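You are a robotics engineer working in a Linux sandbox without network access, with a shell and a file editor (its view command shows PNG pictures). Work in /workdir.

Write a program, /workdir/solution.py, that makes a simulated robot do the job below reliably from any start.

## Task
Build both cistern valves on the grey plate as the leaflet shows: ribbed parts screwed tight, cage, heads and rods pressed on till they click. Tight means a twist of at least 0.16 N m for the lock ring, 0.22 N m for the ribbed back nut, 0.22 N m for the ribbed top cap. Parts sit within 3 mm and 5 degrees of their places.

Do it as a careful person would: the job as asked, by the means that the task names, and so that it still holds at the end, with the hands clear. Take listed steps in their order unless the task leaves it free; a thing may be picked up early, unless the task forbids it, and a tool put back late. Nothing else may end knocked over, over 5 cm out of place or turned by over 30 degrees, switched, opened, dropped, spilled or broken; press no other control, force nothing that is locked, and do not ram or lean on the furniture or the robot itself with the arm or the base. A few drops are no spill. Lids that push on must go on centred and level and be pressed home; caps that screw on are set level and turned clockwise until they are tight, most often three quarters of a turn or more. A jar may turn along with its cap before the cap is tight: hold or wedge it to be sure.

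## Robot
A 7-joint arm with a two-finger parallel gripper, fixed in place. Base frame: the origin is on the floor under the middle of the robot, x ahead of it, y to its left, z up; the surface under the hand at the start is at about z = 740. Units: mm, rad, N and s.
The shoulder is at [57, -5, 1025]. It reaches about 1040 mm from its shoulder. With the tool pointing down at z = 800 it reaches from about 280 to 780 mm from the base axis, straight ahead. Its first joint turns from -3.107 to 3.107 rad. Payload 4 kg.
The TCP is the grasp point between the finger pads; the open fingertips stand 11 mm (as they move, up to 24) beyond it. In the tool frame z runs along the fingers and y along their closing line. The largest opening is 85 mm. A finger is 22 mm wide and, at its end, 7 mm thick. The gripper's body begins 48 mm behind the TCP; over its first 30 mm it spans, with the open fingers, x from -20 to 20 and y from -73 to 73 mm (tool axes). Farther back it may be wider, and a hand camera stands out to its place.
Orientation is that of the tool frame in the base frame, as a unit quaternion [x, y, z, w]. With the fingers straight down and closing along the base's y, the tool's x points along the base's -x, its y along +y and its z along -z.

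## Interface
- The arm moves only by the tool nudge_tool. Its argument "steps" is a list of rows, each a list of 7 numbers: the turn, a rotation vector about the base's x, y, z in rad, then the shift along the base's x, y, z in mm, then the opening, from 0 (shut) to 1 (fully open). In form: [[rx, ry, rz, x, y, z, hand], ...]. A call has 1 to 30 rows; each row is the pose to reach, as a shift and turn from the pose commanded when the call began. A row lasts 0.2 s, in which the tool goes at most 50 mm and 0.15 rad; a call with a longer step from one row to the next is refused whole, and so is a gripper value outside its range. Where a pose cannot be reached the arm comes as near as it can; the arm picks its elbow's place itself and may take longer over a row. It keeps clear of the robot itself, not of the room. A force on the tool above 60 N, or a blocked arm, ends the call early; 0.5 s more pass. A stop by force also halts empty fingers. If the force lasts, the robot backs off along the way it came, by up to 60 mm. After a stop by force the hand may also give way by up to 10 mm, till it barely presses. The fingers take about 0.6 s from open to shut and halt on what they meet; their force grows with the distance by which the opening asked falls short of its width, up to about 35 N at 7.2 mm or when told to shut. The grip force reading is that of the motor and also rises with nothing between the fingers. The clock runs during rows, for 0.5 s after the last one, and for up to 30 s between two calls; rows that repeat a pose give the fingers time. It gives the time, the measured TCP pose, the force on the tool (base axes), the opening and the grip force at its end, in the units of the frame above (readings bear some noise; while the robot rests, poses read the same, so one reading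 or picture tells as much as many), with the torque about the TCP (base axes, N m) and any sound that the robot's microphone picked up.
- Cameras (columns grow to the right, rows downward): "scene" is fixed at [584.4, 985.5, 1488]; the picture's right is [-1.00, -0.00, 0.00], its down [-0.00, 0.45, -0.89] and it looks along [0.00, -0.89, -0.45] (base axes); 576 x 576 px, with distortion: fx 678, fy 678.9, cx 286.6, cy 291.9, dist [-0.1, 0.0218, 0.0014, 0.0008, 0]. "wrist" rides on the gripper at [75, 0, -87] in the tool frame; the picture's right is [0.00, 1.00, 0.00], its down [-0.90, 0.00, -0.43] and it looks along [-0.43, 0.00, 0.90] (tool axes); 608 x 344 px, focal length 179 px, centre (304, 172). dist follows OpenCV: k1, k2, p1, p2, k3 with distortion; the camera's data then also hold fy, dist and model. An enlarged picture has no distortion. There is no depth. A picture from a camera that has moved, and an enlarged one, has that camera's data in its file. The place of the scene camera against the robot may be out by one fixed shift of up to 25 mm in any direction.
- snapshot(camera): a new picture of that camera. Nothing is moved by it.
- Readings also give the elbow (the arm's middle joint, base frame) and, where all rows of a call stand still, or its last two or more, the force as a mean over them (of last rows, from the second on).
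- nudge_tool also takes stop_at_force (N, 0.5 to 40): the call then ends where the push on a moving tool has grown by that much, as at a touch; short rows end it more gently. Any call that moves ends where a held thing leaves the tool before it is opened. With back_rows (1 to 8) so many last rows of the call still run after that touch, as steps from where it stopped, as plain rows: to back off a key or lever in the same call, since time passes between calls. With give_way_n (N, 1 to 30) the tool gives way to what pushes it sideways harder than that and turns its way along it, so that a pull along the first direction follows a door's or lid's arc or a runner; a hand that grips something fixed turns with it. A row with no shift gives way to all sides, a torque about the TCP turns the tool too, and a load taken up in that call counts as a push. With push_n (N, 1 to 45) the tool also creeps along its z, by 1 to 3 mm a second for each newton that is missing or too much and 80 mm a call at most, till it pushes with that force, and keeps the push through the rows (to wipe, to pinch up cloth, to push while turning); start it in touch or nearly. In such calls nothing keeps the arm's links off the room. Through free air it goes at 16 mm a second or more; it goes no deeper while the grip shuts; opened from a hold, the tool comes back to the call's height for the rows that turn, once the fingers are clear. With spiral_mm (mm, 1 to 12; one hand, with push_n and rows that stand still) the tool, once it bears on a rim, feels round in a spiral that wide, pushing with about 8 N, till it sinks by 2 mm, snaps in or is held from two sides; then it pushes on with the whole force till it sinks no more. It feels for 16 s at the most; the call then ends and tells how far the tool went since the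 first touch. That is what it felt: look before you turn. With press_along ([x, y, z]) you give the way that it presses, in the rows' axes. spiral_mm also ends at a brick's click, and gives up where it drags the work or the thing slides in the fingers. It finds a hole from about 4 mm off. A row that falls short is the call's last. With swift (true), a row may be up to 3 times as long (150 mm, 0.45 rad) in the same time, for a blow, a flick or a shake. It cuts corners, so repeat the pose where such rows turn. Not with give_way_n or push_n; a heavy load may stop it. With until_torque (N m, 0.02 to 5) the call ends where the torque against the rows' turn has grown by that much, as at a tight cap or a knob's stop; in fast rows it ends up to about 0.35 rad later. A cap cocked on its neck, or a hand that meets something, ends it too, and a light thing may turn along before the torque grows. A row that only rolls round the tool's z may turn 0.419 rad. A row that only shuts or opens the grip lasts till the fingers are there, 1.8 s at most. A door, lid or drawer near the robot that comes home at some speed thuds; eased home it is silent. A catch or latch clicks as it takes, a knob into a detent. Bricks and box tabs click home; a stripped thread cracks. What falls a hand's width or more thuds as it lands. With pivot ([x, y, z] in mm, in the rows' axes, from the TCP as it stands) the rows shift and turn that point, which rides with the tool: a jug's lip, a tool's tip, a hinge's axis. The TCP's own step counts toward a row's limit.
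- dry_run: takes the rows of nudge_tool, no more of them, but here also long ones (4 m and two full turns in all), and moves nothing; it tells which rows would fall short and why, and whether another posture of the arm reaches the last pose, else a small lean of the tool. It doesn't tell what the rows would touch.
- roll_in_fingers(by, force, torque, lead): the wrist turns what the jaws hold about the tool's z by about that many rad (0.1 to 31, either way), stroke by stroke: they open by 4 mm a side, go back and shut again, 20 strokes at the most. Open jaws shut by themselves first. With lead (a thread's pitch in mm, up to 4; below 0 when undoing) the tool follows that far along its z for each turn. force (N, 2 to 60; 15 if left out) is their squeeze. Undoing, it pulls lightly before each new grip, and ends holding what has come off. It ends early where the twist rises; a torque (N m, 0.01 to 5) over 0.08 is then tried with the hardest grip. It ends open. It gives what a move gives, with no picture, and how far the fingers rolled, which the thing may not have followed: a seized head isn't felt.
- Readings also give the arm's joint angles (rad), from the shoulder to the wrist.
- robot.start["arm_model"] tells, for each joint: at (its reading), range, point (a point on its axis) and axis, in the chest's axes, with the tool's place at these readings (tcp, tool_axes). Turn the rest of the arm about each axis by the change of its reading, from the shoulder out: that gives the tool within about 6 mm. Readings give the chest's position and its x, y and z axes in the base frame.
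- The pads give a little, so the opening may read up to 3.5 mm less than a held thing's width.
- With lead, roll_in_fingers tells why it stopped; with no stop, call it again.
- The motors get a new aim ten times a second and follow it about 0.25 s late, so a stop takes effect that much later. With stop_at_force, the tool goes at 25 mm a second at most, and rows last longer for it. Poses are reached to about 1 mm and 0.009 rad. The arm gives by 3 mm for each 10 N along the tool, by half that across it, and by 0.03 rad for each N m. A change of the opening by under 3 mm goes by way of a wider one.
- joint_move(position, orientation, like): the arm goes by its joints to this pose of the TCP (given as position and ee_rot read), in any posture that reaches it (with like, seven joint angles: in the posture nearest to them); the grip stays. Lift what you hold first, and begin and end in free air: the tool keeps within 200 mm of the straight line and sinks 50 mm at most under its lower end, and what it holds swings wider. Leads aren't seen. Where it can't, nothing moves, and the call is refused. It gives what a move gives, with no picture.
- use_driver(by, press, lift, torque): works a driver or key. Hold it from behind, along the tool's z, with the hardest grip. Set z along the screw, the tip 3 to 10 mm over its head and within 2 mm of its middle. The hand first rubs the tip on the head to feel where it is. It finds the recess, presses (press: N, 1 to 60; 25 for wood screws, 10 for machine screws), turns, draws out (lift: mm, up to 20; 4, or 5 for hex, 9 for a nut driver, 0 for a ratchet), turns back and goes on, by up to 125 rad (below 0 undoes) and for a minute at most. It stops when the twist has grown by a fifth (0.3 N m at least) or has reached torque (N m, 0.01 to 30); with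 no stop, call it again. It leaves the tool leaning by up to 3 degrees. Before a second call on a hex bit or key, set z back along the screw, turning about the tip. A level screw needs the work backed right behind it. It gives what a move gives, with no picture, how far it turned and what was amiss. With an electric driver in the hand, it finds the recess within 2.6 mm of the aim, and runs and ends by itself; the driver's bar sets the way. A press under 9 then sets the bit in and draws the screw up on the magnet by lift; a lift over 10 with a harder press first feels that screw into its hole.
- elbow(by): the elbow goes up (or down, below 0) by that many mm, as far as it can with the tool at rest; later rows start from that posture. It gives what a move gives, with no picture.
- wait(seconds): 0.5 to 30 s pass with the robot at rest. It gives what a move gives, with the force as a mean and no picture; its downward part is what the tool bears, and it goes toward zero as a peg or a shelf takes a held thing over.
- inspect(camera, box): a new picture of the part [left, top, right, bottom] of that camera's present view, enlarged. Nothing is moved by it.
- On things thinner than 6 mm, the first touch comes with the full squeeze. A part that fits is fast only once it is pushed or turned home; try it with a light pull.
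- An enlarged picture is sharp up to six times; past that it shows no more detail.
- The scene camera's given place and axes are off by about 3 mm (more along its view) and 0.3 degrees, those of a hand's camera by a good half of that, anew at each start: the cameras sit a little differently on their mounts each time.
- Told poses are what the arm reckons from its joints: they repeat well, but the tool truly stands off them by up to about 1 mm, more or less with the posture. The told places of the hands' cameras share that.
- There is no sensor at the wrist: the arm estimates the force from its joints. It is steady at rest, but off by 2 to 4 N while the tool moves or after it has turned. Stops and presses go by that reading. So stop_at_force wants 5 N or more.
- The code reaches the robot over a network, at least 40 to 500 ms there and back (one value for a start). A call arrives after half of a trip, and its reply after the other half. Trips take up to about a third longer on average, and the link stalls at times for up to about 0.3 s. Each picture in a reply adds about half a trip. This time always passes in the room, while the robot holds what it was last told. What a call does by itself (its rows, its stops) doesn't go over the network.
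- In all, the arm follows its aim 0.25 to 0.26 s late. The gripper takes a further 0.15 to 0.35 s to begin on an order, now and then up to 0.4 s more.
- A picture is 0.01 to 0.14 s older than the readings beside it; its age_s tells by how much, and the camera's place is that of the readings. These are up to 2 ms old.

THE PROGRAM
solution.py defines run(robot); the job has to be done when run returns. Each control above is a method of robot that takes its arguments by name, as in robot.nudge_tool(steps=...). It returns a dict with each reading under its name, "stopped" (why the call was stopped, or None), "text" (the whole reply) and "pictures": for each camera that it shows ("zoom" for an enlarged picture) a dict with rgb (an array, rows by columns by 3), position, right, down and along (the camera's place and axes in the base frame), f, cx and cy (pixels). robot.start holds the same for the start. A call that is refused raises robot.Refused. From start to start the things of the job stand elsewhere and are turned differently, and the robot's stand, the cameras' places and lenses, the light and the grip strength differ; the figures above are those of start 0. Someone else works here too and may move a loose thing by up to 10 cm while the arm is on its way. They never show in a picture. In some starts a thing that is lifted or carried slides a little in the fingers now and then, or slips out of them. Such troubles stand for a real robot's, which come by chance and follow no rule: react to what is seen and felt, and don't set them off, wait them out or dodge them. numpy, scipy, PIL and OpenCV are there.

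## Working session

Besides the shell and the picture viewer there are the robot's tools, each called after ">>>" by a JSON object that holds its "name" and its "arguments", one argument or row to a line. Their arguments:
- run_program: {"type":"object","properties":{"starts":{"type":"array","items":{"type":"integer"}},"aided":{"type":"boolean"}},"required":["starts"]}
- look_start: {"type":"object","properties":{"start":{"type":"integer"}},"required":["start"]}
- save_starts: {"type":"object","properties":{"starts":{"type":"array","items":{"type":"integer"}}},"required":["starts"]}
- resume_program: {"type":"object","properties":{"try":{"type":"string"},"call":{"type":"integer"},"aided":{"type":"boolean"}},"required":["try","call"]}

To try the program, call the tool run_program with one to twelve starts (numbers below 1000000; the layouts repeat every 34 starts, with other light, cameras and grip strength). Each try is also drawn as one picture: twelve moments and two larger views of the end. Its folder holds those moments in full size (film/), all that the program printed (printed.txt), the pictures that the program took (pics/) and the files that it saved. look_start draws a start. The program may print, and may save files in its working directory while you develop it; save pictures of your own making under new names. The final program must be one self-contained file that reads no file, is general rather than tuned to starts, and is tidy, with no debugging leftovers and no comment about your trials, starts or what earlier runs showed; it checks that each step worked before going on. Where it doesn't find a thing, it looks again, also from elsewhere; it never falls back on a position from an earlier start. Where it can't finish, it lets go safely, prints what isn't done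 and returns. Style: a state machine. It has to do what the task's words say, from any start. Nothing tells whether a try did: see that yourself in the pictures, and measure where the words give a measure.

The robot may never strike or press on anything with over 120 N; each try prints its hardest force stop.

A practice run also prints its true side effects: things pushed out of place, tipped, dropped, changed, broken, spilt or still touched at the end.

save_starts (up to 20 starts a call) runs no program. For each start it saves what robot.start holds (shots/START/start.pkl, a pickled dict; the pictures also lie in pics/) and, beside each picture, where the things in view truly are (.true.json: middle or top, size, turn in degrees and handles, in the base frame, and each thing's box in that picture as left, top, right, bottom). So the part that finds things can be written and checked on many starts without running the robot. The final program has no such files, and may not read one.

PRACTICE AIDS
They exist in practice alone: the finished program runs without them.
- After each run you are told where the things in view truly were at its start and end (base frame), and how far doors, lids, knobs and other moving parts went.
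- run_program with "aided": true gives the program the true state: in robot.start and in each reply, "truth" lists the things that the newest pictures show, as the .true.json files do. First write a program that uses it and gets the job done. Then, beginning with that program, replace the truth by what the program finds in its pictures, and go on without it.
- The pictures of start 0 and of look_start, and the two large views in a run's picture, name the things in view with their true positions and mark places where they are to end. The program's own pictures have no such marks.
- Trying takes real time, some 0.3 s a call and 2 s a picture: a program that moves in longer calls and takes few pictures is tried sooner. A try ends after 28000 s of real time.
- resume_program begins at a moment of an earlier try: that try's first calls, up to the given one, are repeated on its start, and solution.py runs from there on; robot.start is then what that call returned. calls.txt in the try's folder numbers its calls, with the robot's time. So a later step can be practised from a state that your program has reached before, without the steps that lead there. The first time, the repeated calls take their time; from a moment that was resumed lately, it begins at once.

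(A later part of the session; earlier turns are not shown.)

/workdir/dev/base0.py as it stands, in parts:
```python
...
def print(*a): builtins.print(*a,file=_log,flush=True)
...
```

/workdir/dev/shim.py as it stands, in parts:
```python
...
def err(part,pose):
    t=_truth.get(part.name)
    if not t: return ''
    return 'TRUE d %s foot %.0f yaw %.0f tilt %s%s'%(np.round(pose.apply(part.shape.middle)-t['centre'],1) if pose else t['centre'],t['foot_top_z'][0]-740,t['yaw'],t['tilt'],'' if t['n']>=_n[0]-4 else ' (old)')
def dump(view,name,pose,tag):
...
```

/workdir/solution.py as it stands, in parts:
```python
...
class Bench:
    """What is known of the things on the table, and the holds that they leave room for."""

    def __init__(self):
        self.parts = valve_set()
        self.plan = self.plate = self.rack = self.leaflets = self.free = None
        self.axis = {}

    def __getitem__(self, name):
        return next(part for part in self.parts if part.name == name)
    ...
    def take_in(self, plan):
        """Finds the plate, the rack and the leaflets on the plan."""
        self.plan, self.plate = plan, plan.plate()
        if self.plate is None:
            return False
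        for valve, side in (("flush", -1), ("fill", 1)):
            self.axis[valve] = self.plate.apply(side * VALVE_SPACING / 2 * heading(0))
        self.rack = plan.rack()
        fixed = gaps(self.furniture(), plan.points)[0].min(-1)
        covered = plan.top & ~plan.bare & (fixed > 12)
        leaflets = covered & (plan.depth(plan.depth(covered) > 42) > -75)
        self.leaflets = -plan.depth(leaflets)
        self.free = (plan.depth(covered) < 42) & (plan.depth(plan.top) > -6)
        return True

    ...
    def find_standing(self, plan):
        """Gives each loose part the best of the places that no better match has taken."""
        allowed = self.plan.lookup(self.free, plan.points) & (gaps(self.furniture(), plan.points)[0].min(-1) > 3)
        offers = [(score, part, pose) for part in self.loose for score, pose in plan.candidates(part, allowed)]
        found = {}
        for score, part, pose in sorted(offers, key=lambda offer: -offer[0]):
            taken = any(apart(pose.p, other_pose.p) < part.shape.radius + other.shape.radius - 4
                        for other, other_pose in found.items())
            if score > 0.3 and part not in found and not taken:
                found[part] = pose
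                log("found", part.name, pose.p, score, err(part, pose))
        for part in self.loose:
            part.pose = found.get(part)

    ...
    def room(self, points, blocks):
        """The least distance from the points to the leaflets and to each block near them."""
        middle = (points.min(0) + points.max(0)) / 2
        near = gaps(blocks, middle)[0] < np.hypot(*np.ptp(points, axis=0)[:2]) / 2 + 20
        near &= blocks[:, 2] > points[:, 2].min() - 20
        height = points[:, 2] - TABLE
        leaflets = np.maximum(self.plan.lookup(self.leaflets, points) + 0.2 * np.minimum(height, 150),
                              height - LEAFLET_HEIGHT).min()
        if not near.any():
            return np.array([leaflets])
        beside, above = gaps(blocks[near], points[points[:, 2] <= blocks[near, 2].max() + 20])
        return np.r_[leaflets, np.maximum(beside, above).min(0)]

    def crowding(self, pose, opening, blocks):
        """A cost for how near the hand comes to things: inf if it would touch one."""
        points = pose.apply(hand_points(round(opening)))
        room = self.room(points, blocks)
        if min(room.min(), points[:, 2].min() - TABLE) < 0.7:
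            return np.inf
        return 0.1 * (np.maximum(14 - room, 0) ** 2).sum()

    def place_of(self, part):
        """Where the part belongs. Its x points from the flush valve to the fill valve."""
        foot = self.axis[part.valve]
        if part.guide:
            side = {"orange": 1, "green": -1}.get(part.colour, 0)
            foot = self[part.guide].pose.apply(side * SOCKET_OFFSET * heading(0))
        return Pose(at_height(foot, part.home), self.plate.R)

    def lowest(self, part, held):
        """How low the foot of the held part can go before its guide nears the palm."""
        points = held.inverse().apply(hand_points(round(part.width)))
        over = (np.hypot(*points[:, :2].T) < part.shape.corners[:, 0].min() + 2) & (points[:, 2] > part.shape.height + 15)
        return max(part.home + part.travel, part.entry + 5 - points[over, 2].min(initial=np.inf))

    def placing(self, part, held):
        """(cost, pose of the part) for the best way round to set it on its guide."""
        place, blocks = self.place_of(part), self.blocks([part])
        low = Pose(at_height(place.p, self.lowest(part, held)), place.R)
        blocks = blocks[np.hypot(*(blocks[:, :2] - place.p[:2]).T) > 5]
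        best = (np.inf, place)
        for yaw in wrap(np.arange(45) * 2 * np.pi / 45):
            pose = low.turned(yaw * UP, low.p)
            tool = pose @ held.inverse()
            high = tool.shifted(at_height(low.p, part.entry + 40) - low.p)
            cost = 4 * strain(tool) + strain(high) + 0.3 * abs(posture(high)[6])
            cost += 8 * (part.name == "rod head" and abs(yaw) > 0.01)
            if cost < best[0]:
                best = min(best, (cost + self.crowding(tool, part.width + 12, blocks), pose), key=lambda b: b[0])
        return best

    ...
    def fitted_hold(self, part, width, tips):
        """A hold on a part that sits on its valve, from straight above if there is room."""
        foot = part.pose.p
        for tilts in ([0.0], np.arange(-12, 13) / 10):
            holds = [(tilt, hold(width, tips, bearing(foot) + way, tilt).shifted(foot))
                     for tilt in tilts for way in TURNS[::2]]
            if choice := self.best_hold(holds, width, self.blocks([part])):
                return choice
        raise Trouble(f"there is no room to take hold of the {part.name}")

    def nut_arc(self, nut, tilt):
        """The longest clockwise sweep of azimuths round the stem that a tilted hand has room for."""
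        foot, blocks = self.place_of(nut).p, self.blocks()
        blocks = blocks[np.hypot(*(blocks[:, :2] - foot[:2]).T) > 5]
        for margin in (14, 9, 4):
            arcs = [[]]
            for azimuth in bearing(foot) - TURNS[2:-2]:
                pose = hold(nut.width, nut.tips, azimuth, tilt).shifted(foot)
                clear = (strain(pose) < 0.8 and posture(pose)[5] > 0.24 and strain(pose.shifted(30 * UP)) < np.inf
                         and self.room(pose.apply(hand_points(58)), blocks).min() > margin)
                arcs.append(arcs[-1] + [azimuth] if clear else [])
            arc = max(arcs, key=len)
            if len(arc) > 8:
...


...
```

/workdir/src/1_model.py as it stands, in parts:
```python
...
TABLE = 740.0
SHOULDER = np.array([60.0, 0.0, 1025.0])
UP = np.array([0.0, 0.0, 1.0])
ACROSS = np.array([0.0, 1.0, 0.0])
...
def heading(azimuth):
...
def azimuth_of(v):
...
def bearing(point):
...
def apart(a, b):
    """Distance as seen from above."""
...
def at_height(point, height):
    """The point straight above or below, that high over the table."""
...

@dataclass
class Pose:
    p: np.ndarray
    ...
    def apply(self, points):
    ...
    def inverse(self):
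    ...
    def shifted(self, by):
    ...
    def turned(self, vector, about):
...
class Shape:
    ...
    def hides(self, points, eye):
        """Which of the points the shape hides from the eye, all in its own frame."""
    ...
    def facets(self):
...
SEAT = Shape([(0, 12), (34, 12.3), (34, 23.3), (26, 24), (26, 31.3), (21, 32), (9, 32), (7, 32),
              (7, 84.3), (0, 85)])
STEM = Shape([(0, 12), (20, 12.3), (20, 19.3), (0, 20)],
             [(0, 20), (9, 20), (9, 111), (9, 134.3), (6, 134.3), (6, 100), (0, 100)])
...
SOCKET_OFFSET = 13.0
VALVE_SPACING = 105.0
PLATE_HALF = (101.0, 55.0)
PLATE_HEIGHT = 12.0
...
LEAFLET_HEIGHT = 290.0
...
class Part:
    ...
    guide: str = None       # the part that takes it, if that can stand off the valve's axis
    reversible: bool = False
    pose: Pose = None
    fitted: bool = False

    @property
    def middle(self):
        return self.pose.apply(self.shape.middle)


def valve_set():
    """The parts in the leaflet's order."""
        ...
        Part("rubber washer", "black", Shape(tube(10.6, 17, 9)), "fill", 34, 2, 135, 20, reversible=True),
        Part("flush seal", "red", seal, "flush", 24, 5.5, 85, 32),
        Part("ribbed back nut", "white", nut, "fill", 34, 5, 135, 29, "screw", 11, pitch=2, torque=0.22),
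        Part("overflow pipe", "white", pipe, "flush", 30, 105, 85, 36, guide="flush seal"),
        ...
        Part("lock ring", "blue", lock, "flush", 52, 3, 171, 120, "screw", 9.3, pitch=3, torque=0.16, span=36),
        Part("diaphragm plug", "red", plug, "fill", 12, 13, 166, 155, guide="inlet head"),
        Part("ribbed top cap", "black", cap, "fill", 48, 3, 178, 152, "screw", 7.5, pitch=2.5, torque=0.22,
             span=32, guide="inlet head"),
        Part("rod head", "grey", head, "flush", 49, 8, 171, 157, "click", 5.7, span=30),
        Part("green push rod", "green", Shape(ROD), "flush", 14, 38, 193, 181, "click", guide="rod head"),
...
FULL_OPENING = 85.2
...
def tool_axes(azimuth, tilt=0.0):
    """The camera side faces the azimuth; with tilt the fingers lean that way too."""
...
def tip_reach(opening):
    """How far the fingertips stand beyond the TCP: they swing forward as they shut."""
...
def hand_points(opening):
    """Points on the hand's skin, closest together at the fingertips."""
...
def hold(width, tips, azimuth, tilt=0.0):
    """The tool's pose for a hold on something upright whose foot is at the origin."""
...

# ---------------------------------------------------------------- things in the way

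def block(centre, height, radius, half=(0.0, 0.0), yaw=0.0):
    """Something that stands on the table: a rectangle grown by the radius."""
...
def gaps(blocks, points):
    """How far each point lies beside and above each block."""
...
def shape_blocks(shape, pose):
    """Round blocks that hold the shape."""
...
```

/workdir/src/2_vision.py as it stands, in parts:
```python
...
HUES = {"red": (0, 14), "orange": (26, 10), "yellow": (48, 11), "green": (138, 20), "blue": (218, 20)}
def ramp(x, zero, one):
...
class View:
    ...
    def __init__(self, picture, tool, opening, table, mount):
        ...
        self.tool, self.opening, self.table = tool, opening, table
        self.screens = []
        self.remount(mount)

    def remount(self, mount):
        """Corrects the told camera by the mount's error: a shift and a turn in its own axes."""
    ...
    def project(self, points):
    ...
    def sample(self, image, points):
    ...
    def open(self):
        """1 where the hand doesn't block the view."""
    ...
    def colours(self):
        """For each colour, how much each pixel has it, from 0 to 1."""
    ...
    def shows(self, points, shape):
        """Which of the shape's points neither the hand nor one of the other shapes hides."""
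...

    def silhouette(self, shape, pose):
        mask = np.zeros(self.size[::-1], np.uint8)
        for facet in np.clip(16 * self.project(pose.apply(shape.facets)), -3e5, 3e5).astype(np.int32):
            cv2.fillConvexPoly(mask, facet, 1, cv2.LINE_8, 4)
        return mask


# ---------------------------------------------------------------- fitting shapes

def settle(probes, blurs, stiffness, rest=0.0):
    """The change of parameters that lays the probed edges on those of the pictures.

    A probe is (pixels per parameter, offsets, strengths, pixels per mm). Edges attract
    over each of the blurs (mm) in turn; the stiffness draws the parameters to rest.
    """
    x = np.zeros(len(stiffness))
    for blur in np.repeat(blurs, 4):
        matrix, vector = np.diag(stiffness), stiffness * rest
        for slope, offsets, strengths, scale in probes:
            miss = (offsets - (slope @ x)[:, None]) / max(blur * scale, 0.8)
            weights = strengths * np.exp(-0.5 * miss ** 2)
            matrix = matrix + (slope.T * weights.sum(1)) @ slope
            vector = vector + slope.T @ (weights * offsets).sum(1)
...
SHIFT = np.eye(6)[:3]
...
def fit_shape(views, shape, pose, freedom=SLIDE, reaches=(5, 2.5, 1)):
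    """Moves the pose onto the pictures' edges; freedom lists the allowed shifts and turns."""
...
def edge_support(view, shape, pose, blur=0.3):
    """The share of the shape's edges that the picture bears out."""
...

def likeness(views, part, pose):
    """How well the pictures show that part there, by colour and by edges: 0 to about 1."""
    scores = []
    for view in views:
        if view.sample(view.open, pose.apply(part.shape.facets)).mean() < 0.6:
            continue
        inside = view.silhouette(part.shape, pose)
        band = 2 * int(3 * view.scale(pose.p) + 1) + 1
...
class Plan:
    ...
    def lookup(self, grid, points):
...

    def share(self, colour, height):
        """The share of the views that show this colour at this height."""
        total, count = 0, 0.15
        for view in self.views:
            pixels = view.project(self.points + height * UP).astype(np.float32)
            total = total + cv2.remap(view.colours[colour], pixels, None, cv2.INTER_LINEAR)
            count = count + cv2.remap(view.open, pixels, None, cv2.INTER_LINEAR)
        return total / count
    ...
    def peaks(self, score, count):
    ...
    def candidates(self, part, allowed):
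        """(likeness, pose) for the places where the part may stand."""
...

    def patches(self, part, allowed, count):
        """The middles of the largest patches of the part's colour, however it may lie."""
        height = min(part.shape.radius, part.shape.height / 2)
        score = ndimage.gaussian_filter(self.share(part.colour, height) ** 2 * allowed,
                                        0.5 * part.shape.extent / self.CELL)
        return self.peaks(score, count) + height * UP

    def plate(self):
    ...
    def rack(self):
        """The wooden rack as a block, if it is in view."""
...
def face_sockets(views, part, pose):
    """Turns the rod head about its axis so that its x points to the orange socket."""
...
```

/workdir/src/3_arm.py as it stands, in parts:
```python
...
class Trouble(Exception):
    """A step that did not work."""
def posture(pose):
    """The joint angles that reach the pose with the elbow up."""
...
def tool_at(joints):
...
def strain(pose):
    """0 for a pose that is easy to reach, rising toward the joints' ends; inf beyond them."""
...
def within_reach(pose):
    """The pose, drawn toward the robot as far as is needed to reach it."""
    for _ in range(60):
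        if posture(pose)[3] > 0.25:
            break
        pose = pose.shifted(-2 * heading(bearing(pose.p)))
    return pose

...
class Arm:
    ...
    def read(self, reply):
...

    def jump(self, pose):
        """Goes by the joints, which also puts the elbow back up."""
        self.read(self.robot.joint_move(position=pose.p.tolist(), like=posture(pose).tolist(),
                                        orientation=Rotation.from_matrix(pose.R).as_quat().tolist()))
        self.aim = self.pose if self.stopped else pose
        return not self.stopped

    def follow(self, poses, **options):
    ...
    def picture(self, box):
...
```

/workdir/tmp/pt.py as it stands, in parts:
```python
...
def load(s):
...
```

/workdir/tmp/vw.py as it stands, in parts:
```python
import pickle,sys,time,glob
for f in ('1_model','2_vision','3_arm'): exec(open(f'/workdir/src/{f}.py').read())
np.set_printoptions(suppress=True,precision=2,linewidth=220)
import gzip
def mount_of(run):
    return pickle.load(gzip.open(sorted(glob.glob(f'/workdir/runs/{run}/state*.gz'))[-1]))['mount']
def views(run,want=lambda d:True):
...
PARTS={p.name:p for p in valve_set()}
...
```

```bash
cd /workdir && tmp/L 027_start4 322 362 250; grep -l "left the tool" runs/*/log.txt | tr '\n' ' '; grep -n -B6 "left the tool" runs/008_start6/log.txt | cut -c1-160 | head -30
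```

```text
322 loose lock ring 0.71 [1.09 0.38 0.  ] TRUE d [ 0.2 -0.4  0.2] foot 0 yaw -151 tilt 0
322 == PICK lock ring 1 clicks 2 real 607
323   > nudge {saf:8,n:14,last:[0,0,0,1.09,0.38,-60.4,0.8]} [402.2,-244.9,763.5] F [0.7,0.7,1.6] T [-0.14,0.16,0.07] w 68.50 0.10 q3,6,7 [0.01,0.51,0.0] t 605.40  
324 loose lock ring 0.67 [-0.18  0.26  0.  ] TRUE d [ 0.  -0.2  0.2] foot 0 yaw -151 tilt 0
325   > nudge {n:1,last:[0,0,0,0,0,0,0.0]} [402.3,-244.9,763.7] F [0.57,0.58,1.4] T [-0.22,0.15,0.09] w 51.50 39.80 q3,6,7 [0.01,0.51,0.0] t 607.40  
326 gripped lock ring REL 170.00 base 40.00 24.00 TRUE d [ 0.2  0.1 -0.8] foot 0 yaw -150 tilt 0
327   > nudge {n:4,last:[0,0,0,0,0,25.0,0.0]} [402.3,-245.1,788.9] F [-0.4,0.2,-0.9] T [-0.17,0,-0.18] w 51.50 40.00 q3,6,7 [0.01,0.58,0.0] t 608.90  
327 == CARRY lock ring 1 clicks 2 real 614
328   > nudge {n:8,last:[0,0,0,0,0,165.0,0.0]} [402.6,-245.2,953.9] F [-0.1,1.7,0.4] T [-0.42,0.12,-0.05] w 51.50 40.00 q3,6,7 [0.02,1.06,0.0] t 611.40  
329   > joint {} [388.4,-389.5,954.5] F [0.9,-0.5,-0.9] T [0.03,0.13,-0.09] w 51.50 39.90 q3,6,7 [0.02,1.18,-0.02] t 613.10  
329 == LINE_UP lock ring 1 clicks 2 real 619
330 held lock ring 0.57 [0.17 0.39 0.  ] TRUE d [-0.9  0.1 -0. ] foot 191 yaw -166 tilt 0
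331   > nudge {n:4,last:[0,0,0,0.2,0.37,-13.0,0.0]} [388.3,-388.9,941.8] F [1.0,-0.4,-0.7] T [-0.05,0.11,0.12] w 51.50 39.40 q3,6,7 [0.02,1.15,-0.02] t 614.60  
331 == INSERT lock ring 1 clicks 2 real 622
332   > nudge {saf:7,n:17,last:[0,0,0,0,0,-47.3,0.0]} [388.9,-388.6,893.1] F [-0.3,-0.8,-1.5] T [0.03,-0.2,-0.02] w 51.50 39.80 q3,6,7 [0.02,1.02,-0.01] t 618.60  
332 insert foot 129.40 low 129.30
332 == RELEASE lock ring 1 clicks 2 real 626
333   > nudge {n:1,last:[0,0,0,0,0,0,0.75]} [388.8,-388.9,894.1] F [-1.21,-0.25,0.52] T [0.12,-0.13,-0.09] w 64.60 0.20 q3,6,7 [0.02,1.02,-0.01] t 619.80  
333 == RUN_DOWN lock ring 1 clicks 2 real 627
334   > nudge {n:2,last:[0,0,0,0,0,30,0.75]} [388.7,-388.7,924.2] F [1.0,0.2,0.2] T [-0.01,0.22,-0.2] w 64.60 0.00 q3,6,7 [0.02,1.1,-0.01] t 620.80  
335   > joint {} [388.8,-388.8,923.9] F [0.9,0.6,0.0] T [-0.07,0.1,-0.21] w 64.60 0.00 q3,6,7 [0.02,1.1,0.0] t 621.60  
336   > nudge {n:1,last:[0,0,0,0,0,0,0.42]} [388.8,-388.8,923.9] F [0.88,0.7,0.02] T [-0.13,0.12,-0.27] w 35.50 0.10 q3,6,7 [0.02,1.1,0.0] t 622.70  
337   > nudge {n:2,last:[0,0,0,0,0,-5.03,0.42]} [388.7,-389.0,918.8] F [-0.5,0.4,0.4] T [-0.11,0.03,0.05] w 35.50 0.10 q3,6,7 [0.02,1.09,0.0] t 623.70  
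338   > nudge {n:8,last:[0,0,2.38,0,0,0,0.42]} [387.7,-389.1,919.0] F [-2.0,0.3,1.0] T [-0.01,-0.32,-0.17] w 35.50 0.00 q3,6,7 [-1.2,1.36,1.72] t 626.40  
339   > nudge {n:4,last:[0,0,0,0,0,-7.0,0.42]} [388.5,-389.6,912.4] F [-2.2,0.7,1.9] T [-0.26,-0.18,-0.15] w 35.50 0.10 q3,6,7 [-1.2,1.34,1.72] t 627.70  
340   > nudge {push_n:12,n:27,last:[0,0,1.53,0,0,0,0.42]} [386.9,-388.7,909.2] F [-1.1,-1.8,13.3] T [-0.67,-0.38,0.12] w 35.80 1.10 q3,6,7 [0.14,1.03,-2.29] t 636.70  {heard:pop}
341   > wait {seconds:0.5} [387.0,-388.7,909.1] F [-0.98,-1.84,13.33] T [-0.66,-0.39,0.12] w 35.80 1.50 q3,6,7 [0.14,1.03,-2.29] t 637.80  
342   > wait {seconds:0.5} [387.0,-388.7,909.1] F [-0.93,-1.79,13.33] T [-0.63,-0.41,0.13] w 35.80 1.60 q3,6,7 [0.14,1.03,-2.29] t 638.90  
343   > wait {seconds:0.5} [387.0,-388.7,909.1] F [-0.98,-1.81,13.31] T [-0.63,-0.44,0.11] w 35.80 1.80 q3,6,7 [0.14,1.03,-2.29] t 639.90  
344   > nudge {push_n:1,n:8,last:[0,0,0,0,0,0,0.42]} [388.0,-388.4,909.4] F [-2.04,0.2,4.07] T [-0.81,-0.26,0.15] w 35.50 0.10 q3,6,7 [0.15,1.06,-2.29] t 642.10  
345   > nudge {n:4,last:[0,0,0,0.98,-1.16,7.59,0.42]} [388.4,-389.7,917.7] F [-2.1,1.0,0.7] T [-0.52,-0.21,0.33] w 35.50 0.10 q3,6,7 [0.15,1.08,-2.29] t 643.50  
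346   > wait {seconds:0.5} [388.3,-389.6,917.4] F [-2.06,0.93,1.19] T [-0.48,-0.18,0.27] w 35.50 0.00 q3,6,7 [0.15,1.08,-2.29] t 644.50  
347   > wait {seconds:0.5} [388.3,-389.6,917.5] F [-2.18,0.84,1.37] T [-0.51,-0.16,0.31] w 35.50 0.10 q3,6,7 [0.15,1.08,-2.29] t 645.60  
348   > wait {seconds:0.5} [388.3,-389.6,917.4] F [-2.34,0.86,1.44] T [-0.52,-0.11,0.27] w 35.50 0.10 q3,6,7 [0.15,1.08,-2.29] t 646.70  
349   > nudge {n:8,last:[0,0,2.38,0,0,0,0.42]} [388.3,-390,917.3] F [0.3,1.0,1.3] T [-0.27,-0.01,-0.07] w 35.50 0.10 q3,6,7 [-1.54,1.59,-0.82] t 649.10  
350   > joint {} [379.9,-375.7,907.7] F [-15.9,23.8,-3.1] T [0.1,0.47,-0.03] w 38.10 4.00 q3,6,7 [0.01,1.1,0.01] t 653.80  
350 rub 12 4.75 foot 127.13 twist -0.18
351 rubbed lock ring REL 163.00 base 56.00 40.00 TRUE d [ -8.9   6.2 -17.7] foot 142 yaw -141 tilt 5
352   > nudge {n:8,last:[0,0,2.38,0,0,0,0.42]} [386.7,-404.7,918.9] F [-0.8,-24.0,-0.9] T [-0.85,-0.41,-0.39] w 38.40 6.80 q3,6,7 [-1.19,1.35,1.71] t 656.50  
353   > nudge {n:4,last:[0,0,0,0,0,-7.0,0.42]} [386.7,-404.7,917.8] F [-2.2,-23.2,10.1] T [-0.73,-0.28,-0.1] w 38.40 7.30 q3,6,7 [-1.19,1.34,1.71] t 657.90  
354   > nudge {push_n:12,n:27,last:[0,0,1.53,0,0,0,0.42]} [382.2,-368.7,879.7] F [-0.3,4.2,1.5] T [-0.39,-0.06,-0.02] w 35.50 1.80 q3,6,7 [-0.39,0.95,-0.74] t 664.20 stopped in row 19:the held thing left the tool; the commanded pose is now the measur
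355   > wait {seconds:0.5} [382.5,-368.8,879.7] F [-0.17,4.6,1.85] T [-0.44,-0.05,-0.02] w 35.50 2.10 q3,6,7 [-0.39,0.96,-0.74] t 665.30  
356   > wait {seconds:0.5} [382.5,-368.9,879.7] F [0.05,4.4,1.8] T [-0.41,0.01,0.0] w 35.50 1.40 q3,6,7 [-0.39,0.96,-0.74] t 666.40  
357   > wait {seconds:0.5} [382.4,-368.9,879.6] F [0.2,4.42,1.77] T [-0.42,0.05,-0.04] w 35.50 1.20 q3,6,7 [-0.39,0.96,-0.74] t 667.40  
358   > nudge {push_n:1,n:8,last:[0,0,0,0,0,0,0.42]} [382.3,-368.8,879.4] F [0.49,4.28,2.73] T [-0.38,0.01,-0.09] w 35.50 1.50 q3,6,7 [-0.39,0.95,-0.74] t 669.60  
359   > nudge {n:16,last:[0.01,0.01,-1.87,5.99,-21.15,7.67,0.42]} [405.4,-391.0,888.7] F [24.9,-5.1,-1.8] T [-0.36,-0.47,0.31] w 38.40 10.00 q3,6,7 [0.1,0.99,-2.3] t 673.40  
360   > wait {seconds:0.5} [406.3,-390.8,888.6] F [25.53,-5.06,-1.93] T [-0.35,-0.5,0.06] w 38.40 9.40 q3,6,7 [0.1,0.98,-2.31] t 674.40  
361   > wait {seconds:0.5} [406.3,-390.6,888.6] F [25.57,-4.57,-2.28] T [-0.42,-0.49,0.06] w 38.40 9.30 q3,6,7 [0.1,0.98,-2.31] t 675.50  
362   > wait {seconds:0.5} [406.3,-390.5,888.6] F [25.48,-4.23,-2.31] T [-0.4,-0.44,0.07] w 38.40 9.10 q3,6,7 [0.1,0.98,-2.31] t 676.60  
runs/008_start6/log.txt runs/012_start40/log.txt runs/015_start74/log.txt runs/020_start74/log.txt runs/021_start74/log.txt runs/022_start74/log.txt runs/023_start40/log.txt runs/027_start4/log.txt runs/027_start6/log.txt 81-68   > nudge {'stop_at_force': 8, 'n': 4, 'last': [0.0, 0.0, 0.0, 0.0, 0.0, -14.3, 0.59]} [288.8, -399.1, 765.3] F [0.2, -1.1, -0.9] T [-0.02, -0.04, -0.01] 
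82-69   > nudge {'n': 1, 'last': [0.0, 0.0, 0.0, 0.0, 0.0, 0.0, 0.0]} [288.9, -398.9, 765.3] F [-0.28, -1.05, -0.8] T [0.0, -0.16, -0.02] w 33.10 q3,6,7 [0.02, 
83-70   > nudge {'n': 4, 'last': [0.0, 0.0, 0.0, 0.0, 0.0, 25.0, 0.0]} [288.8, -399.2, 790.1] F [-0.8, -1.6, -0.8] T [0.04, -0.15, -0.01] w 33.10 q3,6,7 [0.02, 
84-70 place 10.10 4.96
85-70 travel level 150.38 18.76
86-71   > nudge {'n': 5, 'last': [0.0, 0.0, 0.0, 0.0, 0.0, 100.0, 0.0]} [288.6, -399.0, 891.3] F [0.2, 0.0, -1.2] T [-0.02, -0.02, -0.01] w 0.00 q3,6,7 [0.03, 0
87:72   > joint {} [288.5, -399.0, 890.8] F [-0.4, -1.2, -0.5] T [0.15, -0.07, 0.04] w 0.00 q3,6,7 [0.03, 0.93, 0.02] t 169.80 the held thing left the tool; the
```

```bash
cd /workdir && cp -r src src_027 && python3 - <<'EOF'
import re
p='src/1_model.py'; s=open(p).read()
s=s.replace('''    reversible: bool = False
    pose: Pose = None''','''    flange: tuple = None    # width and height of a flange, by which it is turned over
    reversible: bool = False
    pose: Pose = None''')
s=s.replace('''Part("flush seal", "red", seal, "flush", 24, 5.5, 85, 32),''','''Part("flush seal", "red", seal, "flush", 24, 5.5, 85, 32, flange=(50, 2)),''')
s=s.replace('''"screw", 11, pitch=2, torque=0.22),''','''"screw", 11, pitch=2, torque=0.22,
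             flange=(41, 1.5)),''')
s=s.replace('''12, 13, 166, 155, guide="inlet head"),''','''12, 13, 166, 155, guide="inlet head", flange=(28, 5)),''')
s=s.replace('''@dataclass
class Pose:''','''def cheapest(offers, surcharge):
    """The (cost, item) offer that costs least with its surcharge, which is reckoned only as needed."""
    least, best = np.inf, None
    for cost, item in sorted(offers, key=lambda offer: offer[0]):
        if cost >= least:
            break
        if (total := cost + surcharge(item)) < least:
            least, best = total, item
    return least, best


@dataclass
class Pose:''')
open(p,'w').write(s)

p='src/3_arm.py'; s=open(p).read()
s=s.replace('''    """The pose, drawn toward the robot as far as is needed to reach it."""
    for _ in range(60):
        if posture(pose)[3] > 0.25:
            break
        pose = pose.shifted(-2 * heading(bearing(pose.p)))
    return pose''','''    """The pose, moved toward the robot or away from it as far as is needed to reach it."""
    for _ in range(120):
        azimuth, _, _, bend = posture(pose)[:4]
        if 0.25 < bend < 2.46:
            break
        pose = pose.shifted(np.copysign(2, bend - 1) * heading(azimuth))
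    return pose''')
s=s.replace('''    def jump(self, pose):
        """Goes by the joints, which also puts the elbow back up."""
        self.read(self.robot.joint_move(position=pose.p.tolist(), like=posture(pose).tolist(),
                                        orientation=Rotation.from_matrix(pose.R).as_quat().tolist()))
        self.aim = self.pose if self.stopped else pose
        return not self.stopped
''','''    def jump(self, pose, splits=2):
        """Goes by the joints, which also puts the elbow back up. Too wide a swing is made in stages."""
        try:
            self.read(self.robot.joint_move(position=pose.p.tolist(), like=posture(pose).tolist(),
                                            orientation=Rotation.from_matrix(pose.R).as_quat().tolist()))
        except self.robot.Refused:
            if not splits:
                raise
            halfway = tool_at((posture(self.aim) + posture(pose)) / 2)
            return self.jump(halfway, splits - 1) and self.jump(pose, splits - 1)
        self.aim = self.pose if self.stopped else pose
        return not self.stopped
''')
open(p,'w').write(s)
EOF
python3 - <<'EOF'
import re
p='/workdir/tmp/vw.py'; s=open(p).read()
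s=s.replace("for f in ('1_model','2_vision','3_arm')","for f in ('1_model','2_vision','3_arm','4_bench')")
s=s.replace('''def mount_of(run):
''','''def states(run):
    out=[]
    with open(f'/workdir/runs/{run}/states.pkl','rb') as f:
        while True:
            try: out.append(pickle.load(f))
            except Exception: return out
def log(*a): pass
def err(*a): return ''
def mount_of(run):
    if glob.glob(f'/workdir/runs/{run}/states.pkl'): return states(run)[-1]['mount']
''')
s+='''
def screens(d,without=()):
    out=[(SEAT,Pose(d['axis']['flush'])),(STEM,Pose(d['axis']['fill']))]
    return out+[(PARTS[n].shape,Pose(*p)) for n,(p,f) in d['parts'].items() if p is not None and n not in without]
'''
open(p,'w').write(s)
EOF
cat > tmp/ck.py <<'EOF'
exec(open('/workdir/tmp/vw.py').read())
def colour_share(view, part, pose):
    shape=part.shape
    points = shape.facets[:, [0, 3]].mean(1)
    corners = view.project(pose.apply(shape.facets))
    a, b = corners[:, 2] - corners[:, 0], corners[:, 3] - corners[:, 1]
    areas = abs(a[:, 0] * b[:, 1] - a[:, 1] * b[:, 0]) * ~shape.hides(points, pose.inverse().apply(view.eye))
    areas *= view.shows(pose.apply(points), shape)
    return areas @ view.sample(view.colours[part.colour], pose.apply(points)) / (areas.sum() + 1)
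def judge(vs,part,place):
    fits=[]
    for lift in np.arange(0,22,3):
        pose=fit_shape(vs,part.shape,face_sockets(vs,part,place.shifted(lift*UP)),SHIFT,(3,2,1))
        if pose.p[2]-place.p[2]>-2.5 and apart(pose.p,place.p)<3.5:
            e=np.mean([edge_support(v,part.shape,pose) for v in vs]); c=np.mean([colour_share(v,part,pose) for v in vs])
            fits.append((round(e*c,2),round(e,2),round(float(c),2),round(pose.p[2]-place.p[2],1)))
    fits.sort(reverse=True); 
    if not fits: return None
    o=[f for f in fits if abs(f[3]-fits[0][3])>2]
    return np.array(fits[:1]+o[:1]).ravel()
for run in sys.argv[1:]:
    D=views(run,lambda d:d['tag']=='check')
    for a,b in zip(D[::2],D[1::2]):
        part=PARTS[a['name']]; vs=[a['view'],b['view']]
        for v in vs: v.screens=screens(a)
        place=Pose(at_height(a['axis'][part.valve],part.home))
        names=[p for p in PARTS.values() if p.valve==part.valve]; nxt=names[min(names.index(part)+1,len(names)-1)]
        print(run,a['n'],part.name,a['truth'][part.name]['foot_top_z'][0]-740-part.home,judge(vs,part,place),'| absent',nxt.name,judge(vs,nxt,Pose(at_height(place.p,nxt.home))))
EOF
python3 tmp/ck.py 027_start4 027_start6
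```

```text
027_start4 61 rubber washer 0.0 [ 0.62  0.63  0.99 -0.1   0.15  0.2   0.76 17.6 ] | absent ribbed back nut [0.07 0.22 0.34 5.4  0.06 0.18 0.34 8.8 ]
027_start4 89 flush seal 0.0 [0.64 0.65 0.99 0.1  0.3  0.3  1.   5.3 ] | absent overflow pipe [ 0.06  0.09  0.66  9.7   0.04  0.09  0.44 14.9 ]
027_start4 160 ribbed back nut -32.0 [ 0.07  0.23  0.3   5.9   0.04  0.1   0.4  15.9 ] | absent blue float [ 0.    0.1   0.    2.7   0.    0.07  0.   22.  ]
027_start4 183 overflow pipe 0.0 [0.76 0.77 0.99 0.3 ] | absent weight ring [ 0.2   0.21  0.95 16.6 ]
027_start4 204 blue float -16.0 [ 0.24  0.27  0.88  0.3   0.1   0.18  0.57 16.2 ] | absent inlet filter [ 0.    0.32  0.   21.8   0.    0.17  0.   10.5 ]
027_start4 227 weight ring 0.0 [0.68 0.69 0.98 1.  ] | absent yellow float [0.  0.2 0.  6.6 0.  0.2 0.  3.8]
027_start4 250 inlet filter 0.0 [ 0.49  0.74  0.66  0.4   0.21  0.33  0.64 18.5 ] | absent inlet head [ 0.01  0.06  0.17  6.2   0.01  0.06  0.16 14.8 ]
027_start4 271 yellow float 0.0 [ 0.64  0.7   0.91  0.1   0.15  0.27  0.55 33.9 ] | absent valve cage [ 0.05  0.11  0.49 15.7   0.05  0.11  0.47 25.4 ]
027_start4 296 inlet head 0.0 [ 0.37  0.41  0.9   0.6   0.16  0.2   0.8  10.8 ] | absent diaphragm plug [0.   0.24 0.   1.8  0.   0.2  0.   5.3 ]
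027_start4 319 valve cage 0.0 [0.47 0.49 0.96 0.1  0.3  0.32 0.94 4.8 ] | absent lock ring [ 0.    0.2   0.   -1.9   0.    0.13  0.   12.9 ]
027_start6 64 rubber washer -8.0 [ 0.03  0.16  0.19 11.8   0.03  0.16  0.18  2.1 ] | absent ribbed back nut [ 0.1   0.13  0.82  3.4   0.07  0.09  0.8  10.2 ]
```

```bash
cd /workdir && python3 - <<'EOF'
p='src/2_vision.py'; s=open(p).read()
s=s.replace('''    def silhouette(self, shape, pose):
        mask = np.zeros(self.size[::-1], np.uint8)
        for facet in np.clip(16 * self.project(pose.apply(shape.facets)), -3e5, 3e5).astype(np.int32):
            cv2.fillConvexPoly(mask, facet, 1, cv2.LINE_8, 4)
        return mask
''','''    def silhouette(self, shape, pose):
        mask = np.zeros(self.size[::-1], np.uint8)
        for facet in np.clip(16 * self.project(pose.apply(shape.facets)), -3e5, 3e5).astype(np.int32):
            cv2.fillConvexPoly(mask, facet, 1, cv2.LINE_8, 4)
        return mask

    def blank(self, shapes):
        """Leaves these known shapes out of the picture from now on."""
        known = np.max([self.silhouette(*placed) for placed in shapes], 0)
        rest = 1 - cv2.dilate(known, np.ones((5, 5), np.uint8))
        self.colours = {name: mask * rest for name, mask in self.colours.items()}
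        self.open = self.open * rest

    @cached_property
    def change(self):
        """How much each pixel differs from the earlier view from the same place, from 0 to 1."""
        now, then = (np.log(cv2.GaussianBlur(view.rgb.astype(np.float32), (0, 0), 1) + 12)
                     for view in (self, self.earlier))
        then += np.median(now - then, (0, 1))
        near = np.ones((5, 5), np.uint8)
        return ramp(np.maximum(now - cv2.dilate(then, near), cv2.erode(then, near) - now).max(2), 0.08, 0.2)
''')
s=s.replace('''        self.screens = []
        self.remount(mount)''','''        self.screens, self.earlier = [], self
        self.remount(mount)''')
s=s.replace('''def likeness(views, part, pose):
    """How well the pictures show that part there, by colour and by edges: 0 to about 1."""
    scores = []
    for view in views:
        if view.sample(view.open, pose.apply(part.shape.facets)).mean() < 0.6:
            continue
''','''def colour_support(view, part, pose):
    """The share of the part's visible skin that has its colour in the picture."""
    shape = part.shape
    points, corners = shape.facets[:, [0, 3]].mean(1), view.project(pose.apply(shape.facets))
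    a, b = corners[:, 2] - corners[:, 0], corners[:, 3] - corners[:, 1]
    shown = view.shows(pose.apply(points), shape) & ~shape.hides(points, pose.inverse().apply(view.eye))
    areas = abs(a[:, 0] * b[:, 1] - a[:, 1] * b[:, 0]) * shown
    return areas @ view.sample(view.colours[part.colour], pose.apply(points)) / (areas.sum() + 1)


def likeness(views, part, pose):
    """How well the pictures show that part there, by colour and by edges: 0 to about 1."""
    scores = []
    for view in views:
        if view.shows(pose.apply(part.shape.points), part.shape).mean() < 0.6:
            continue
''')
s=s.replace('''    def share(self, colour, height):
        """The share of the views that show this colour at this height."""
        total, count = 0, 0.15
        for view in self.views:
            pixels = view.project(self.points + height * UP).astype(np.float32)
            total = total + cv2.remap(view.colours[colour], pixels, None, cv2.INTER_LINEAR)
''','''    def share(self, colour, height, new=False):
        """The share of the views that show this colour at this height, or that newly show it."""
        total, count = 0, 0.15
        for view in self.views:
            pixels = view.project(self.points + height * UP).astype(np.float32)
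            layer = view.colours[colour] * (view.change if new else 1)
            total = total + cv2.remap(layer, pixels, None, cv2.INTER_LINEAR)
''')
s=s.replace('''    def patches(self, part, allowed, count):
        """The middles of the largest patches of the part's colour, however it may lie."""
        height = min(part.shape.radius, part.shape.height / 2)
        score = ndimage.gaussian_filter(self.share(part.colour, height) ** 2 * allowed,
                                        0.5 * part.shape.extent / self.CELL)
        return self.peaks(score, count) + height * UP
''','''    def patches(self, part, floor, likely, count):
        """The middles of the largest patches of the part's colour, however it may lie. New ones count most."""
        height = floor[..., None] + min(part.shape.radius, part.shape.height / 2)
        score = self.share(part.colour, height, True) ** 2 + 0.25 * likely * self.share(part.colour, height) ** 2
        score = 4 * ndimage.gaussian_filter(score, 0.7 * part.shape.extent / self.CELL)
        spots = self.peaks(score * (np.linalg.norm((self.points - SHOULDER)[..., :2], axis=-1) < REACH), count)
        return spots + self.lookup(height, spots) * UP
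''')
open(p,'w').write(s)
p='src/1_model.py'; s=open(p).read()
s=s.replace('''UP = np.array([0.0, 0.0, 1.0])''','''REACH = 930.0
UP = np.array([0.0, 0.0, 1.0])''')
s=s.replace('''    fitted: bool = False

''','''    fitted: bool = False
    missed: list = field(default_factory=list)      # tool poses from which picking it failed

''')
s=s.replace('''# ---------------------------------------------------------------- things in the way
''','''@dataclass
class Grasp:
    pose: Pose
    width: float
    opening: float          # with which the fingers come and go
    fitting: bool = True    # whether the part can be fitted from it


# ---------------------------------------------------------------- things in the way
''')
open(p,'w').write(s)
EOF
cat > src/4_bench.py <<'EOF'
# ---------------------------------------------------------------- the bench

TURNS = np.arange(-20, 21) * 0.14


class Bench:
    """What is known of the things on the table, and the holds that they leave room for."""

    def __init__(self):
        self.parts = valve_set()
        self.plan = self.plate = self.rack = self.leaflets = self.free = None
        self.axis = {}

    def __getitem__(self, name):
        return next(part for part in self.parts if part.name == name)

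    @property
    def loose(self):
        return [part for part in self.parts if not part.fitted]

    def take_in(self, plan):
        """Finds the plate, the rack and the leaflets on the plan."""
        self.plan, self.plate = plan, plan.plate()
        if self.plate is None:
            return False
        for valve, side in (("flush", -1), ("fill", 1)):
            self.axis[valve] = self.plate.apply(side * VALVE_SPACING / 2 * heading(0))
        self.rack = plan.rack()
        fixed = gaps(self.furniture(), plan.points)[0].min(-1)
        covered = plan.top & ~plan.bare & (fixed > 12)
        leaflets = covered & (plan.depth(plan.depth(covered) > 42) > -75)
        self.leaflets = -plan.depth(leaflets)
        self.free = (plan.depth(covered) < 42) & (plan.depth(plan.top) > -6)
        return True

    def furniture(self):
        plate = block(self.plate.p, PLATE_HEIGHT, 1, PLATE_HALF, azimuth_of(self.plate.R[:, 0]))
        return [plate] + [self.rack] * (self.rack is not None)

    def floor(self, points):
        """The height over the table of what things would lie on there."""
        return ((gaps(self.furniture(), points)[0] < 3) * (np.array(self.furniture())[:, 2] - TABLE)).max(-1)

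    def find_standing(self, plan):
        """Gives each loose part the best of the places that no better match has taken."""
        allowed = self.plan.lookup(self.free, plan.points) & (self.floor(plan.points) == 0)
        offers = [(score, part, pose) for part in self.loose for score, pose in plan.candidates(part, allowed)]
        offers += [(likeness(plan.views, part, part.pose) + 0.1, part, part.pose) for part in self.loose if part.pose]
        found = {}
        for score, part, pose in sorted(offers, key=lambda offer: -offer[0]):
            taken = any(apart(pose.p, other_pose.p) < part.shape.radius + other.shape.radius - 4
                        for other, other_pose in found.items())
            if score > 0.3 and part not in found and not taken:
                found[part] = pose
                log("found", part.name, pose.p, score, err(part, pose))
        for part in self.loose:
            part.pose = found.get(part)

    def suspects(self, plan, part):
        """The spots at which the part may be, the likeliest first."""
        floor = self.floor(plan.points)
        likely = self.plan.lookup(self.free & (self.leaflets > 0), plan.points) & ((floor == 0) | (part.colour in HUES))
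        spots = [part.middle] if part.pose else []
        for spot in plan.patches(part, floor, likely, 4):
            if all(apart(spot, other) > part.shape.extent for other in spots):
                spots.append(spot)
        return spots

    def shapes(self, without=()):
        shapes = [(SEAT, Pose(self.axis["flush"])), (STEM, Pose(self.axis["fill"]))]
        return shapes + [(part.shape, part.pose) for part in self.parts if part.pose and part not in without]

    def blocks(self, without=()):
        return np.array(self.furniture() + [b for placed in self.shapes(without) for b in shape_blocks(*placed)])

    def room(self, points, blocks):
        """The least distance from the points to the leaflets and to each block near them."""
        middle = (points.min(0) + points.max(0)) / 2
        near = gaps(blocks, middle)[0] < np.hypot(*np.ptp(points, axis=0)[:2]) / 2 + 20
        near &= blocks[:, 2] > points[:, 2].min() - 20
        height = points[:, 2] - TABLE
        leaflets = np.maximum(self.plan.lookup(self.leaflets, points) + 0.2 * np.minimum(height, 150),
                              height - LEAFLET_HEIGHT).min()
        if not near.any():
            return np.array([leaflets])
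        beside, above = gaps(blocks[near], points[points[:, 2] <= blocks[near, 2].max() + 20])
        return np.r_[leaflets, np.maximum(beside, above).min(0)]

    def crowding(self, pose, opening, blocks):
        """A cost for how near the hand comes to things: inf if it would touch one."""
        points = pose.apply(hand_points(round(opening)))
        if points[:, 2].min() < TABLE + 0.7:
            return np.inf
        room = self.room(points, blocks)
        return np.inf if room.min() < 0.7 else 0.1 * (np.maximum(14 - room, 0) ** 2).sum()

    def clear_over(self, pose):
        """The pose, raised till the open hand is well clear of everything, and within reach."""
        blocks = self.blocks()
        while self.crowding(within_reach(pose), FULL_OPENING, blocks) > 0:
            pose = pose.shifted(10 * UP)
        return within_reach(pose)

    def place_of(self, part):
        """Where the part belongs. Its x points from the flush valve to the fill valve."""
        foot = self.axis[part.valve]
        if part.guide:
            side = {"orange": 1, "green": -1}.get(part.colour, 0)
            foot = self[part.guide].pose.apply(side * SOCKET_OFFSET * heading(0))
        return Pose(at_height(foot, part.home), self.plate.R)

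    def lowest(self, part, held):
        """How low the foot of the held part can go before its guide nears the palm."""
        points = held.inverse().apply(hand_points(round(part.width)))
        over = np.hypot(*points[:, :2].T) < part.shape.corners[:, 0].min() + 2
        palm = points[over & (points[:, 2] > part.shape.height + 15), 2].min(initial=np.inf)
        return max(part.home + part.travel, part.entry + 5 - palm)

    def placing(self, part, held):
        """(cost, pose of the part) for the best way round to set it on its guide."""
        place, blocks = self.place_of(part), self.blocks([part])
        low = Pose(at_height(place.p, self.lowest(part, held)), place.R)
        blocks = blocks[np.hypot(*(blocks[:, :2] - place.p[:2]).T) > 5]
        offers = []
        for yaw in np.arange(45) * 2 * np.pi / 45:
            pose = low.turned(yaw * UP, low.p)
            tool = pose @ held.inverse()
            high = tool.shifted(at_height(low.p, part.entry + 40) - low.p)
            cost = 4 * strain(tool) + strain(high) + 0.3 * abs(posture(high)[6])
            offers.append((cost + 8 * (part.name == "rod head" and yaw > 0), pose))
        return cheapest(offers, lambda pose: self.crowding(pose @ held.inverse(), part.width + 12, blocks))

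    def best_grasp(self, offers, width, blocks, outlook=lambda pose: 0.0):
        """The cheapest of the (cost, tool pose) offers, with the arm's ease and the hand's room counted in."""

        def opening(pose):
            return min((self.crowding(pose, width + spare, blocks) + 0.2 * (16 - spare), width + spare)
                       for spare in (16, 9, 5))

        def surcharge(pose):
            lifted = pose.shifted(max(TABLE + 160 - pose.p[2], 60) * UP)
            cost = 4 * strain(pose) + strain(lifted) + 0.3 * abs(posture(pose)[6])
            if cost < np.inf:
                cost += opening(pose)[0]
            return cost + outlook(pose) if cost < np.inf else cost

        slants = ((cost + 4 * (np.pi + 1 - pose.lean) ** 2, pose) for cost, pose in offers)
        total, best = cheapest(slants, surcharge)
        log("hold", total, best and (opening(best), np.pi - best.lean, posture(best)))
        return Grasp(best, width, opening(best)[1]) if total < np.inf else None

    def picking(self, part):
        """A grasp on the loose part from which it can be fitted or, failing that, set upright."""
        upright = part.pose.lean < 0.5
        if abs(part.pose.R[2, 2]) > 0.87:
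            ways = azimuth_of(heading(bearing(part.pose.p)) @ part.pose.R) + np.arange(45) * 2 * np.pi / 45
        else:
            ways = azimuth_of(part.pose.R[2]) + np.add.outer([0, np.pi], np.arange(-4, 5) * 0.12).ravel()
        blocks, outlooks = self.blocks([part]), {}

        def doubt(pose):
            return sum(12 * np.exp(2.5 * (np.trace(pose.R.T @ miss.R) - 3)) for miss in part.missed)

        def outlook(pose):
            held = pose.inverse() @ part.pose
            key = tuple(held.R[:, 0 if part.name == "rod head" else 2:].round(2).ravel())
            if key not in outlooks:
                outlooks[key] = self.placing(part, held)[0]
            return outlooks[key]

        tilts = np.arange(-3, 9) / 10 if upright else np.arange(-16, 17) / 10
        holds = [(tilt, part.pose @ hold(part.width, part.tips, way, tilt)) for tilt in tilts for way in ways]
        offers = [(3 * tilt ** 2 + 2 * (tilt != 0) + doubt(pose), pose) for tilt, pose in holds]
        if part.pose.lean < 1.9 and (grasp := self.best_grasp(offers, part.width, blocks, outlook)):
            return grasp

        width, height = part.flange or (part.width, (part.tips + part.shape.solids[-1 if part.tips > 80 else 0][1][:, 1].max()) / 2 - 1)
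        pinch, offers = part.pose.apply(height * UP), []
        for way in ways[::2]:
            for tilt in np.arange(-62, 63) / 20:
                R = part.pose.R @ tool_axes(way, tilt)
                for depth in (7, 4, 2) * bool(R[2, 2] < -0.4):
                    pose = Pose(pinch - R @ [-np.clip(20 * R[2, 0], -6, 6), 0, tip_reach(width) - depth], R)
                    offers.append((30 * abs(tilt) + 14 / depth + doubt(pose), pose))
        grasp = self.best_grasp(offers, width, blocks)
        return grasp and Grasp(grasp.pose, width, grasp.opening, fitting=False)

    def resting(self, part, held, width):
        """The grasp in which to set the held part down on bare table, as nearly upright as can be."""
        plan, blocks = self.plan, self.blocks([part])
        room = np.min([self.leaflets, plan.depth(plan.top)] + [gaps([b], plan.points)[0][..., 0] for b in blocks], 0)
        stretch = abs(np.linalg.norm((plan.points - SHOULDER)[..., :2], axis=-1) - 520)
        offers = []
        for rank, spot in enumerate(plan.peaks((np.minimum(room, 140) - 0.2 * stretch) * (room > 50), 5)):
            for azimuth in bearing(spot) + TURNS[::2]:
                level = np.arctan2(held.R[0, 2], -held.R[2, 2])
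                for tilt in level - np.copysign(np.arange(0, abs(level) + 0.01, 0.05), level):
                    R = tool_axes(azimuth, tilt)
                    points = held.apply(part.shape.points) @ R.T
                    tool = Pose(spot - np.r_[points.mean(0)[:2], points[:, 2].min()], R)
                    offers += [(40 * abs(tilt - level) + 0.5 * gap + 0.3 * rank, tool.shifted(gap * UP))
                               for gap in (0.5, 8) if abs(tilt) < 1.7]
        return self.best_grasp(offers, width, blocks)

    def gripping(self, part, width, tips):
        """A grasp on a part that sits on its valve, from straight above if there is room."""
        foot = part.pose.p
        offers = [(50 * (tilt != 0), hold(width, tips, bearing(foot) + way, tilt).shifted(foot))
                  for tilt in np.arange(-12, 13) / 10 for way in TURNS[::2]]
        if grasp := self.best_grasp(offers, width, self.blocks([part])):
            return grasp
        raise Trouble(f"there is no room to take hold of the {part.name}")

    def nut_arc(self, nut, tilt):
        """The longest clockwise sweep of azimuths round the stem that a tilted hand has room for."""
        foot, blocks = self.place_of(nut).p, self.blocks()
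        blocks = blocks[np.hypot(*(blocks[:, :2] - foot[:2]).T) > 5]
        for margin in (14, 9, 4):
            arcs = [[]]
            for azimuth in bearing(foot) - TURNS[2:-2]:
                pose = hold(nut.width, nut.tips, azimuth, tilt).shifted(foot)
                clear = (strain(pose) < 0.8 and posture(pose)[5] > 0.24 and strain(pose.shifted(30 * UP)) < np.inf
                         and self.room(pose.apply(hand_points(58)), blocks).min() > margin)
                arcs.append(arcs[-1] + [azimuth] if clear else [])
            arc = max(arcs, key=len)
            if len(arc) > 8:
                break
        spare = max(len(arc) - 17, 0) // 2
        return arc[spare:spare + 17]


EOF
cat tmp/pt.py
```

```text
from vw import *
exec(open('/workdir/src/4_bench.py').read())
from tr import truth,start
L=[]
def log(*a): L.append(a)
def err(*a): return ''
def load(s):
    tab=table_colour(start(s)['pictures']['wrist']['rgb'])
    return [View(z,Pose(np.array(z['tcp']),z['R']),85,tab,np.zeros(6)) for z in pickle.load(open(f'/workdir/runs/006_start{s}/shots.pkl','rb'))]
for s in map(int,sys.argv[1:]):
    t=time.time(); T=truth(s); b=Bench(); pl=Plan(load(s))
    if not b.take_in(pl): print(s,'no plate'); continue
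    b.find_standing(pl); t1=time.time()
    print('##',s,'plate',b.plate.p,'r',[round(apart(a,SHOULDER)) for a in b.axis.values()],'rel yaw %.2f'%wrap(azimuth_of(b.plate.R[:,0])-bearing(b.plate.p)),'rack',b.rack is not None,'bad',[p.name for p in b.parts if p.pose is None or apart(p.pose.p,T[p.name]['centre'])>6],round(t1-t))
    out=[]
    for p in b.parts:
        if p.pose:
            c=b.pick_hold(p); n=L[-1][1]
            if not n or n[0]>6: out.append('%s r%.0f %s'%(p.name,apart(p.pose.p,SHOULDER),n and np.round(n[:4],1)))
        p.pose=b.place_of(p); p.fitted=True
        if p.name=='ribbed back nut': a=b.nut_arc(p,.5); out.append('arc %s'%np.round(np.array(a)[[0,-1]]-bearing(p.pose.p),2))
        if p.name in('lock ring','rod head','orange push rod'): b.fitted_hold(b['valve cage'],60,82); n=L[-1][1]; out.append('cage %s'%(n and np.round(np.r_[n[:4],n[4][4:]],1)))
    print('  ','; '.join(out),round(time.time()-t1))
```

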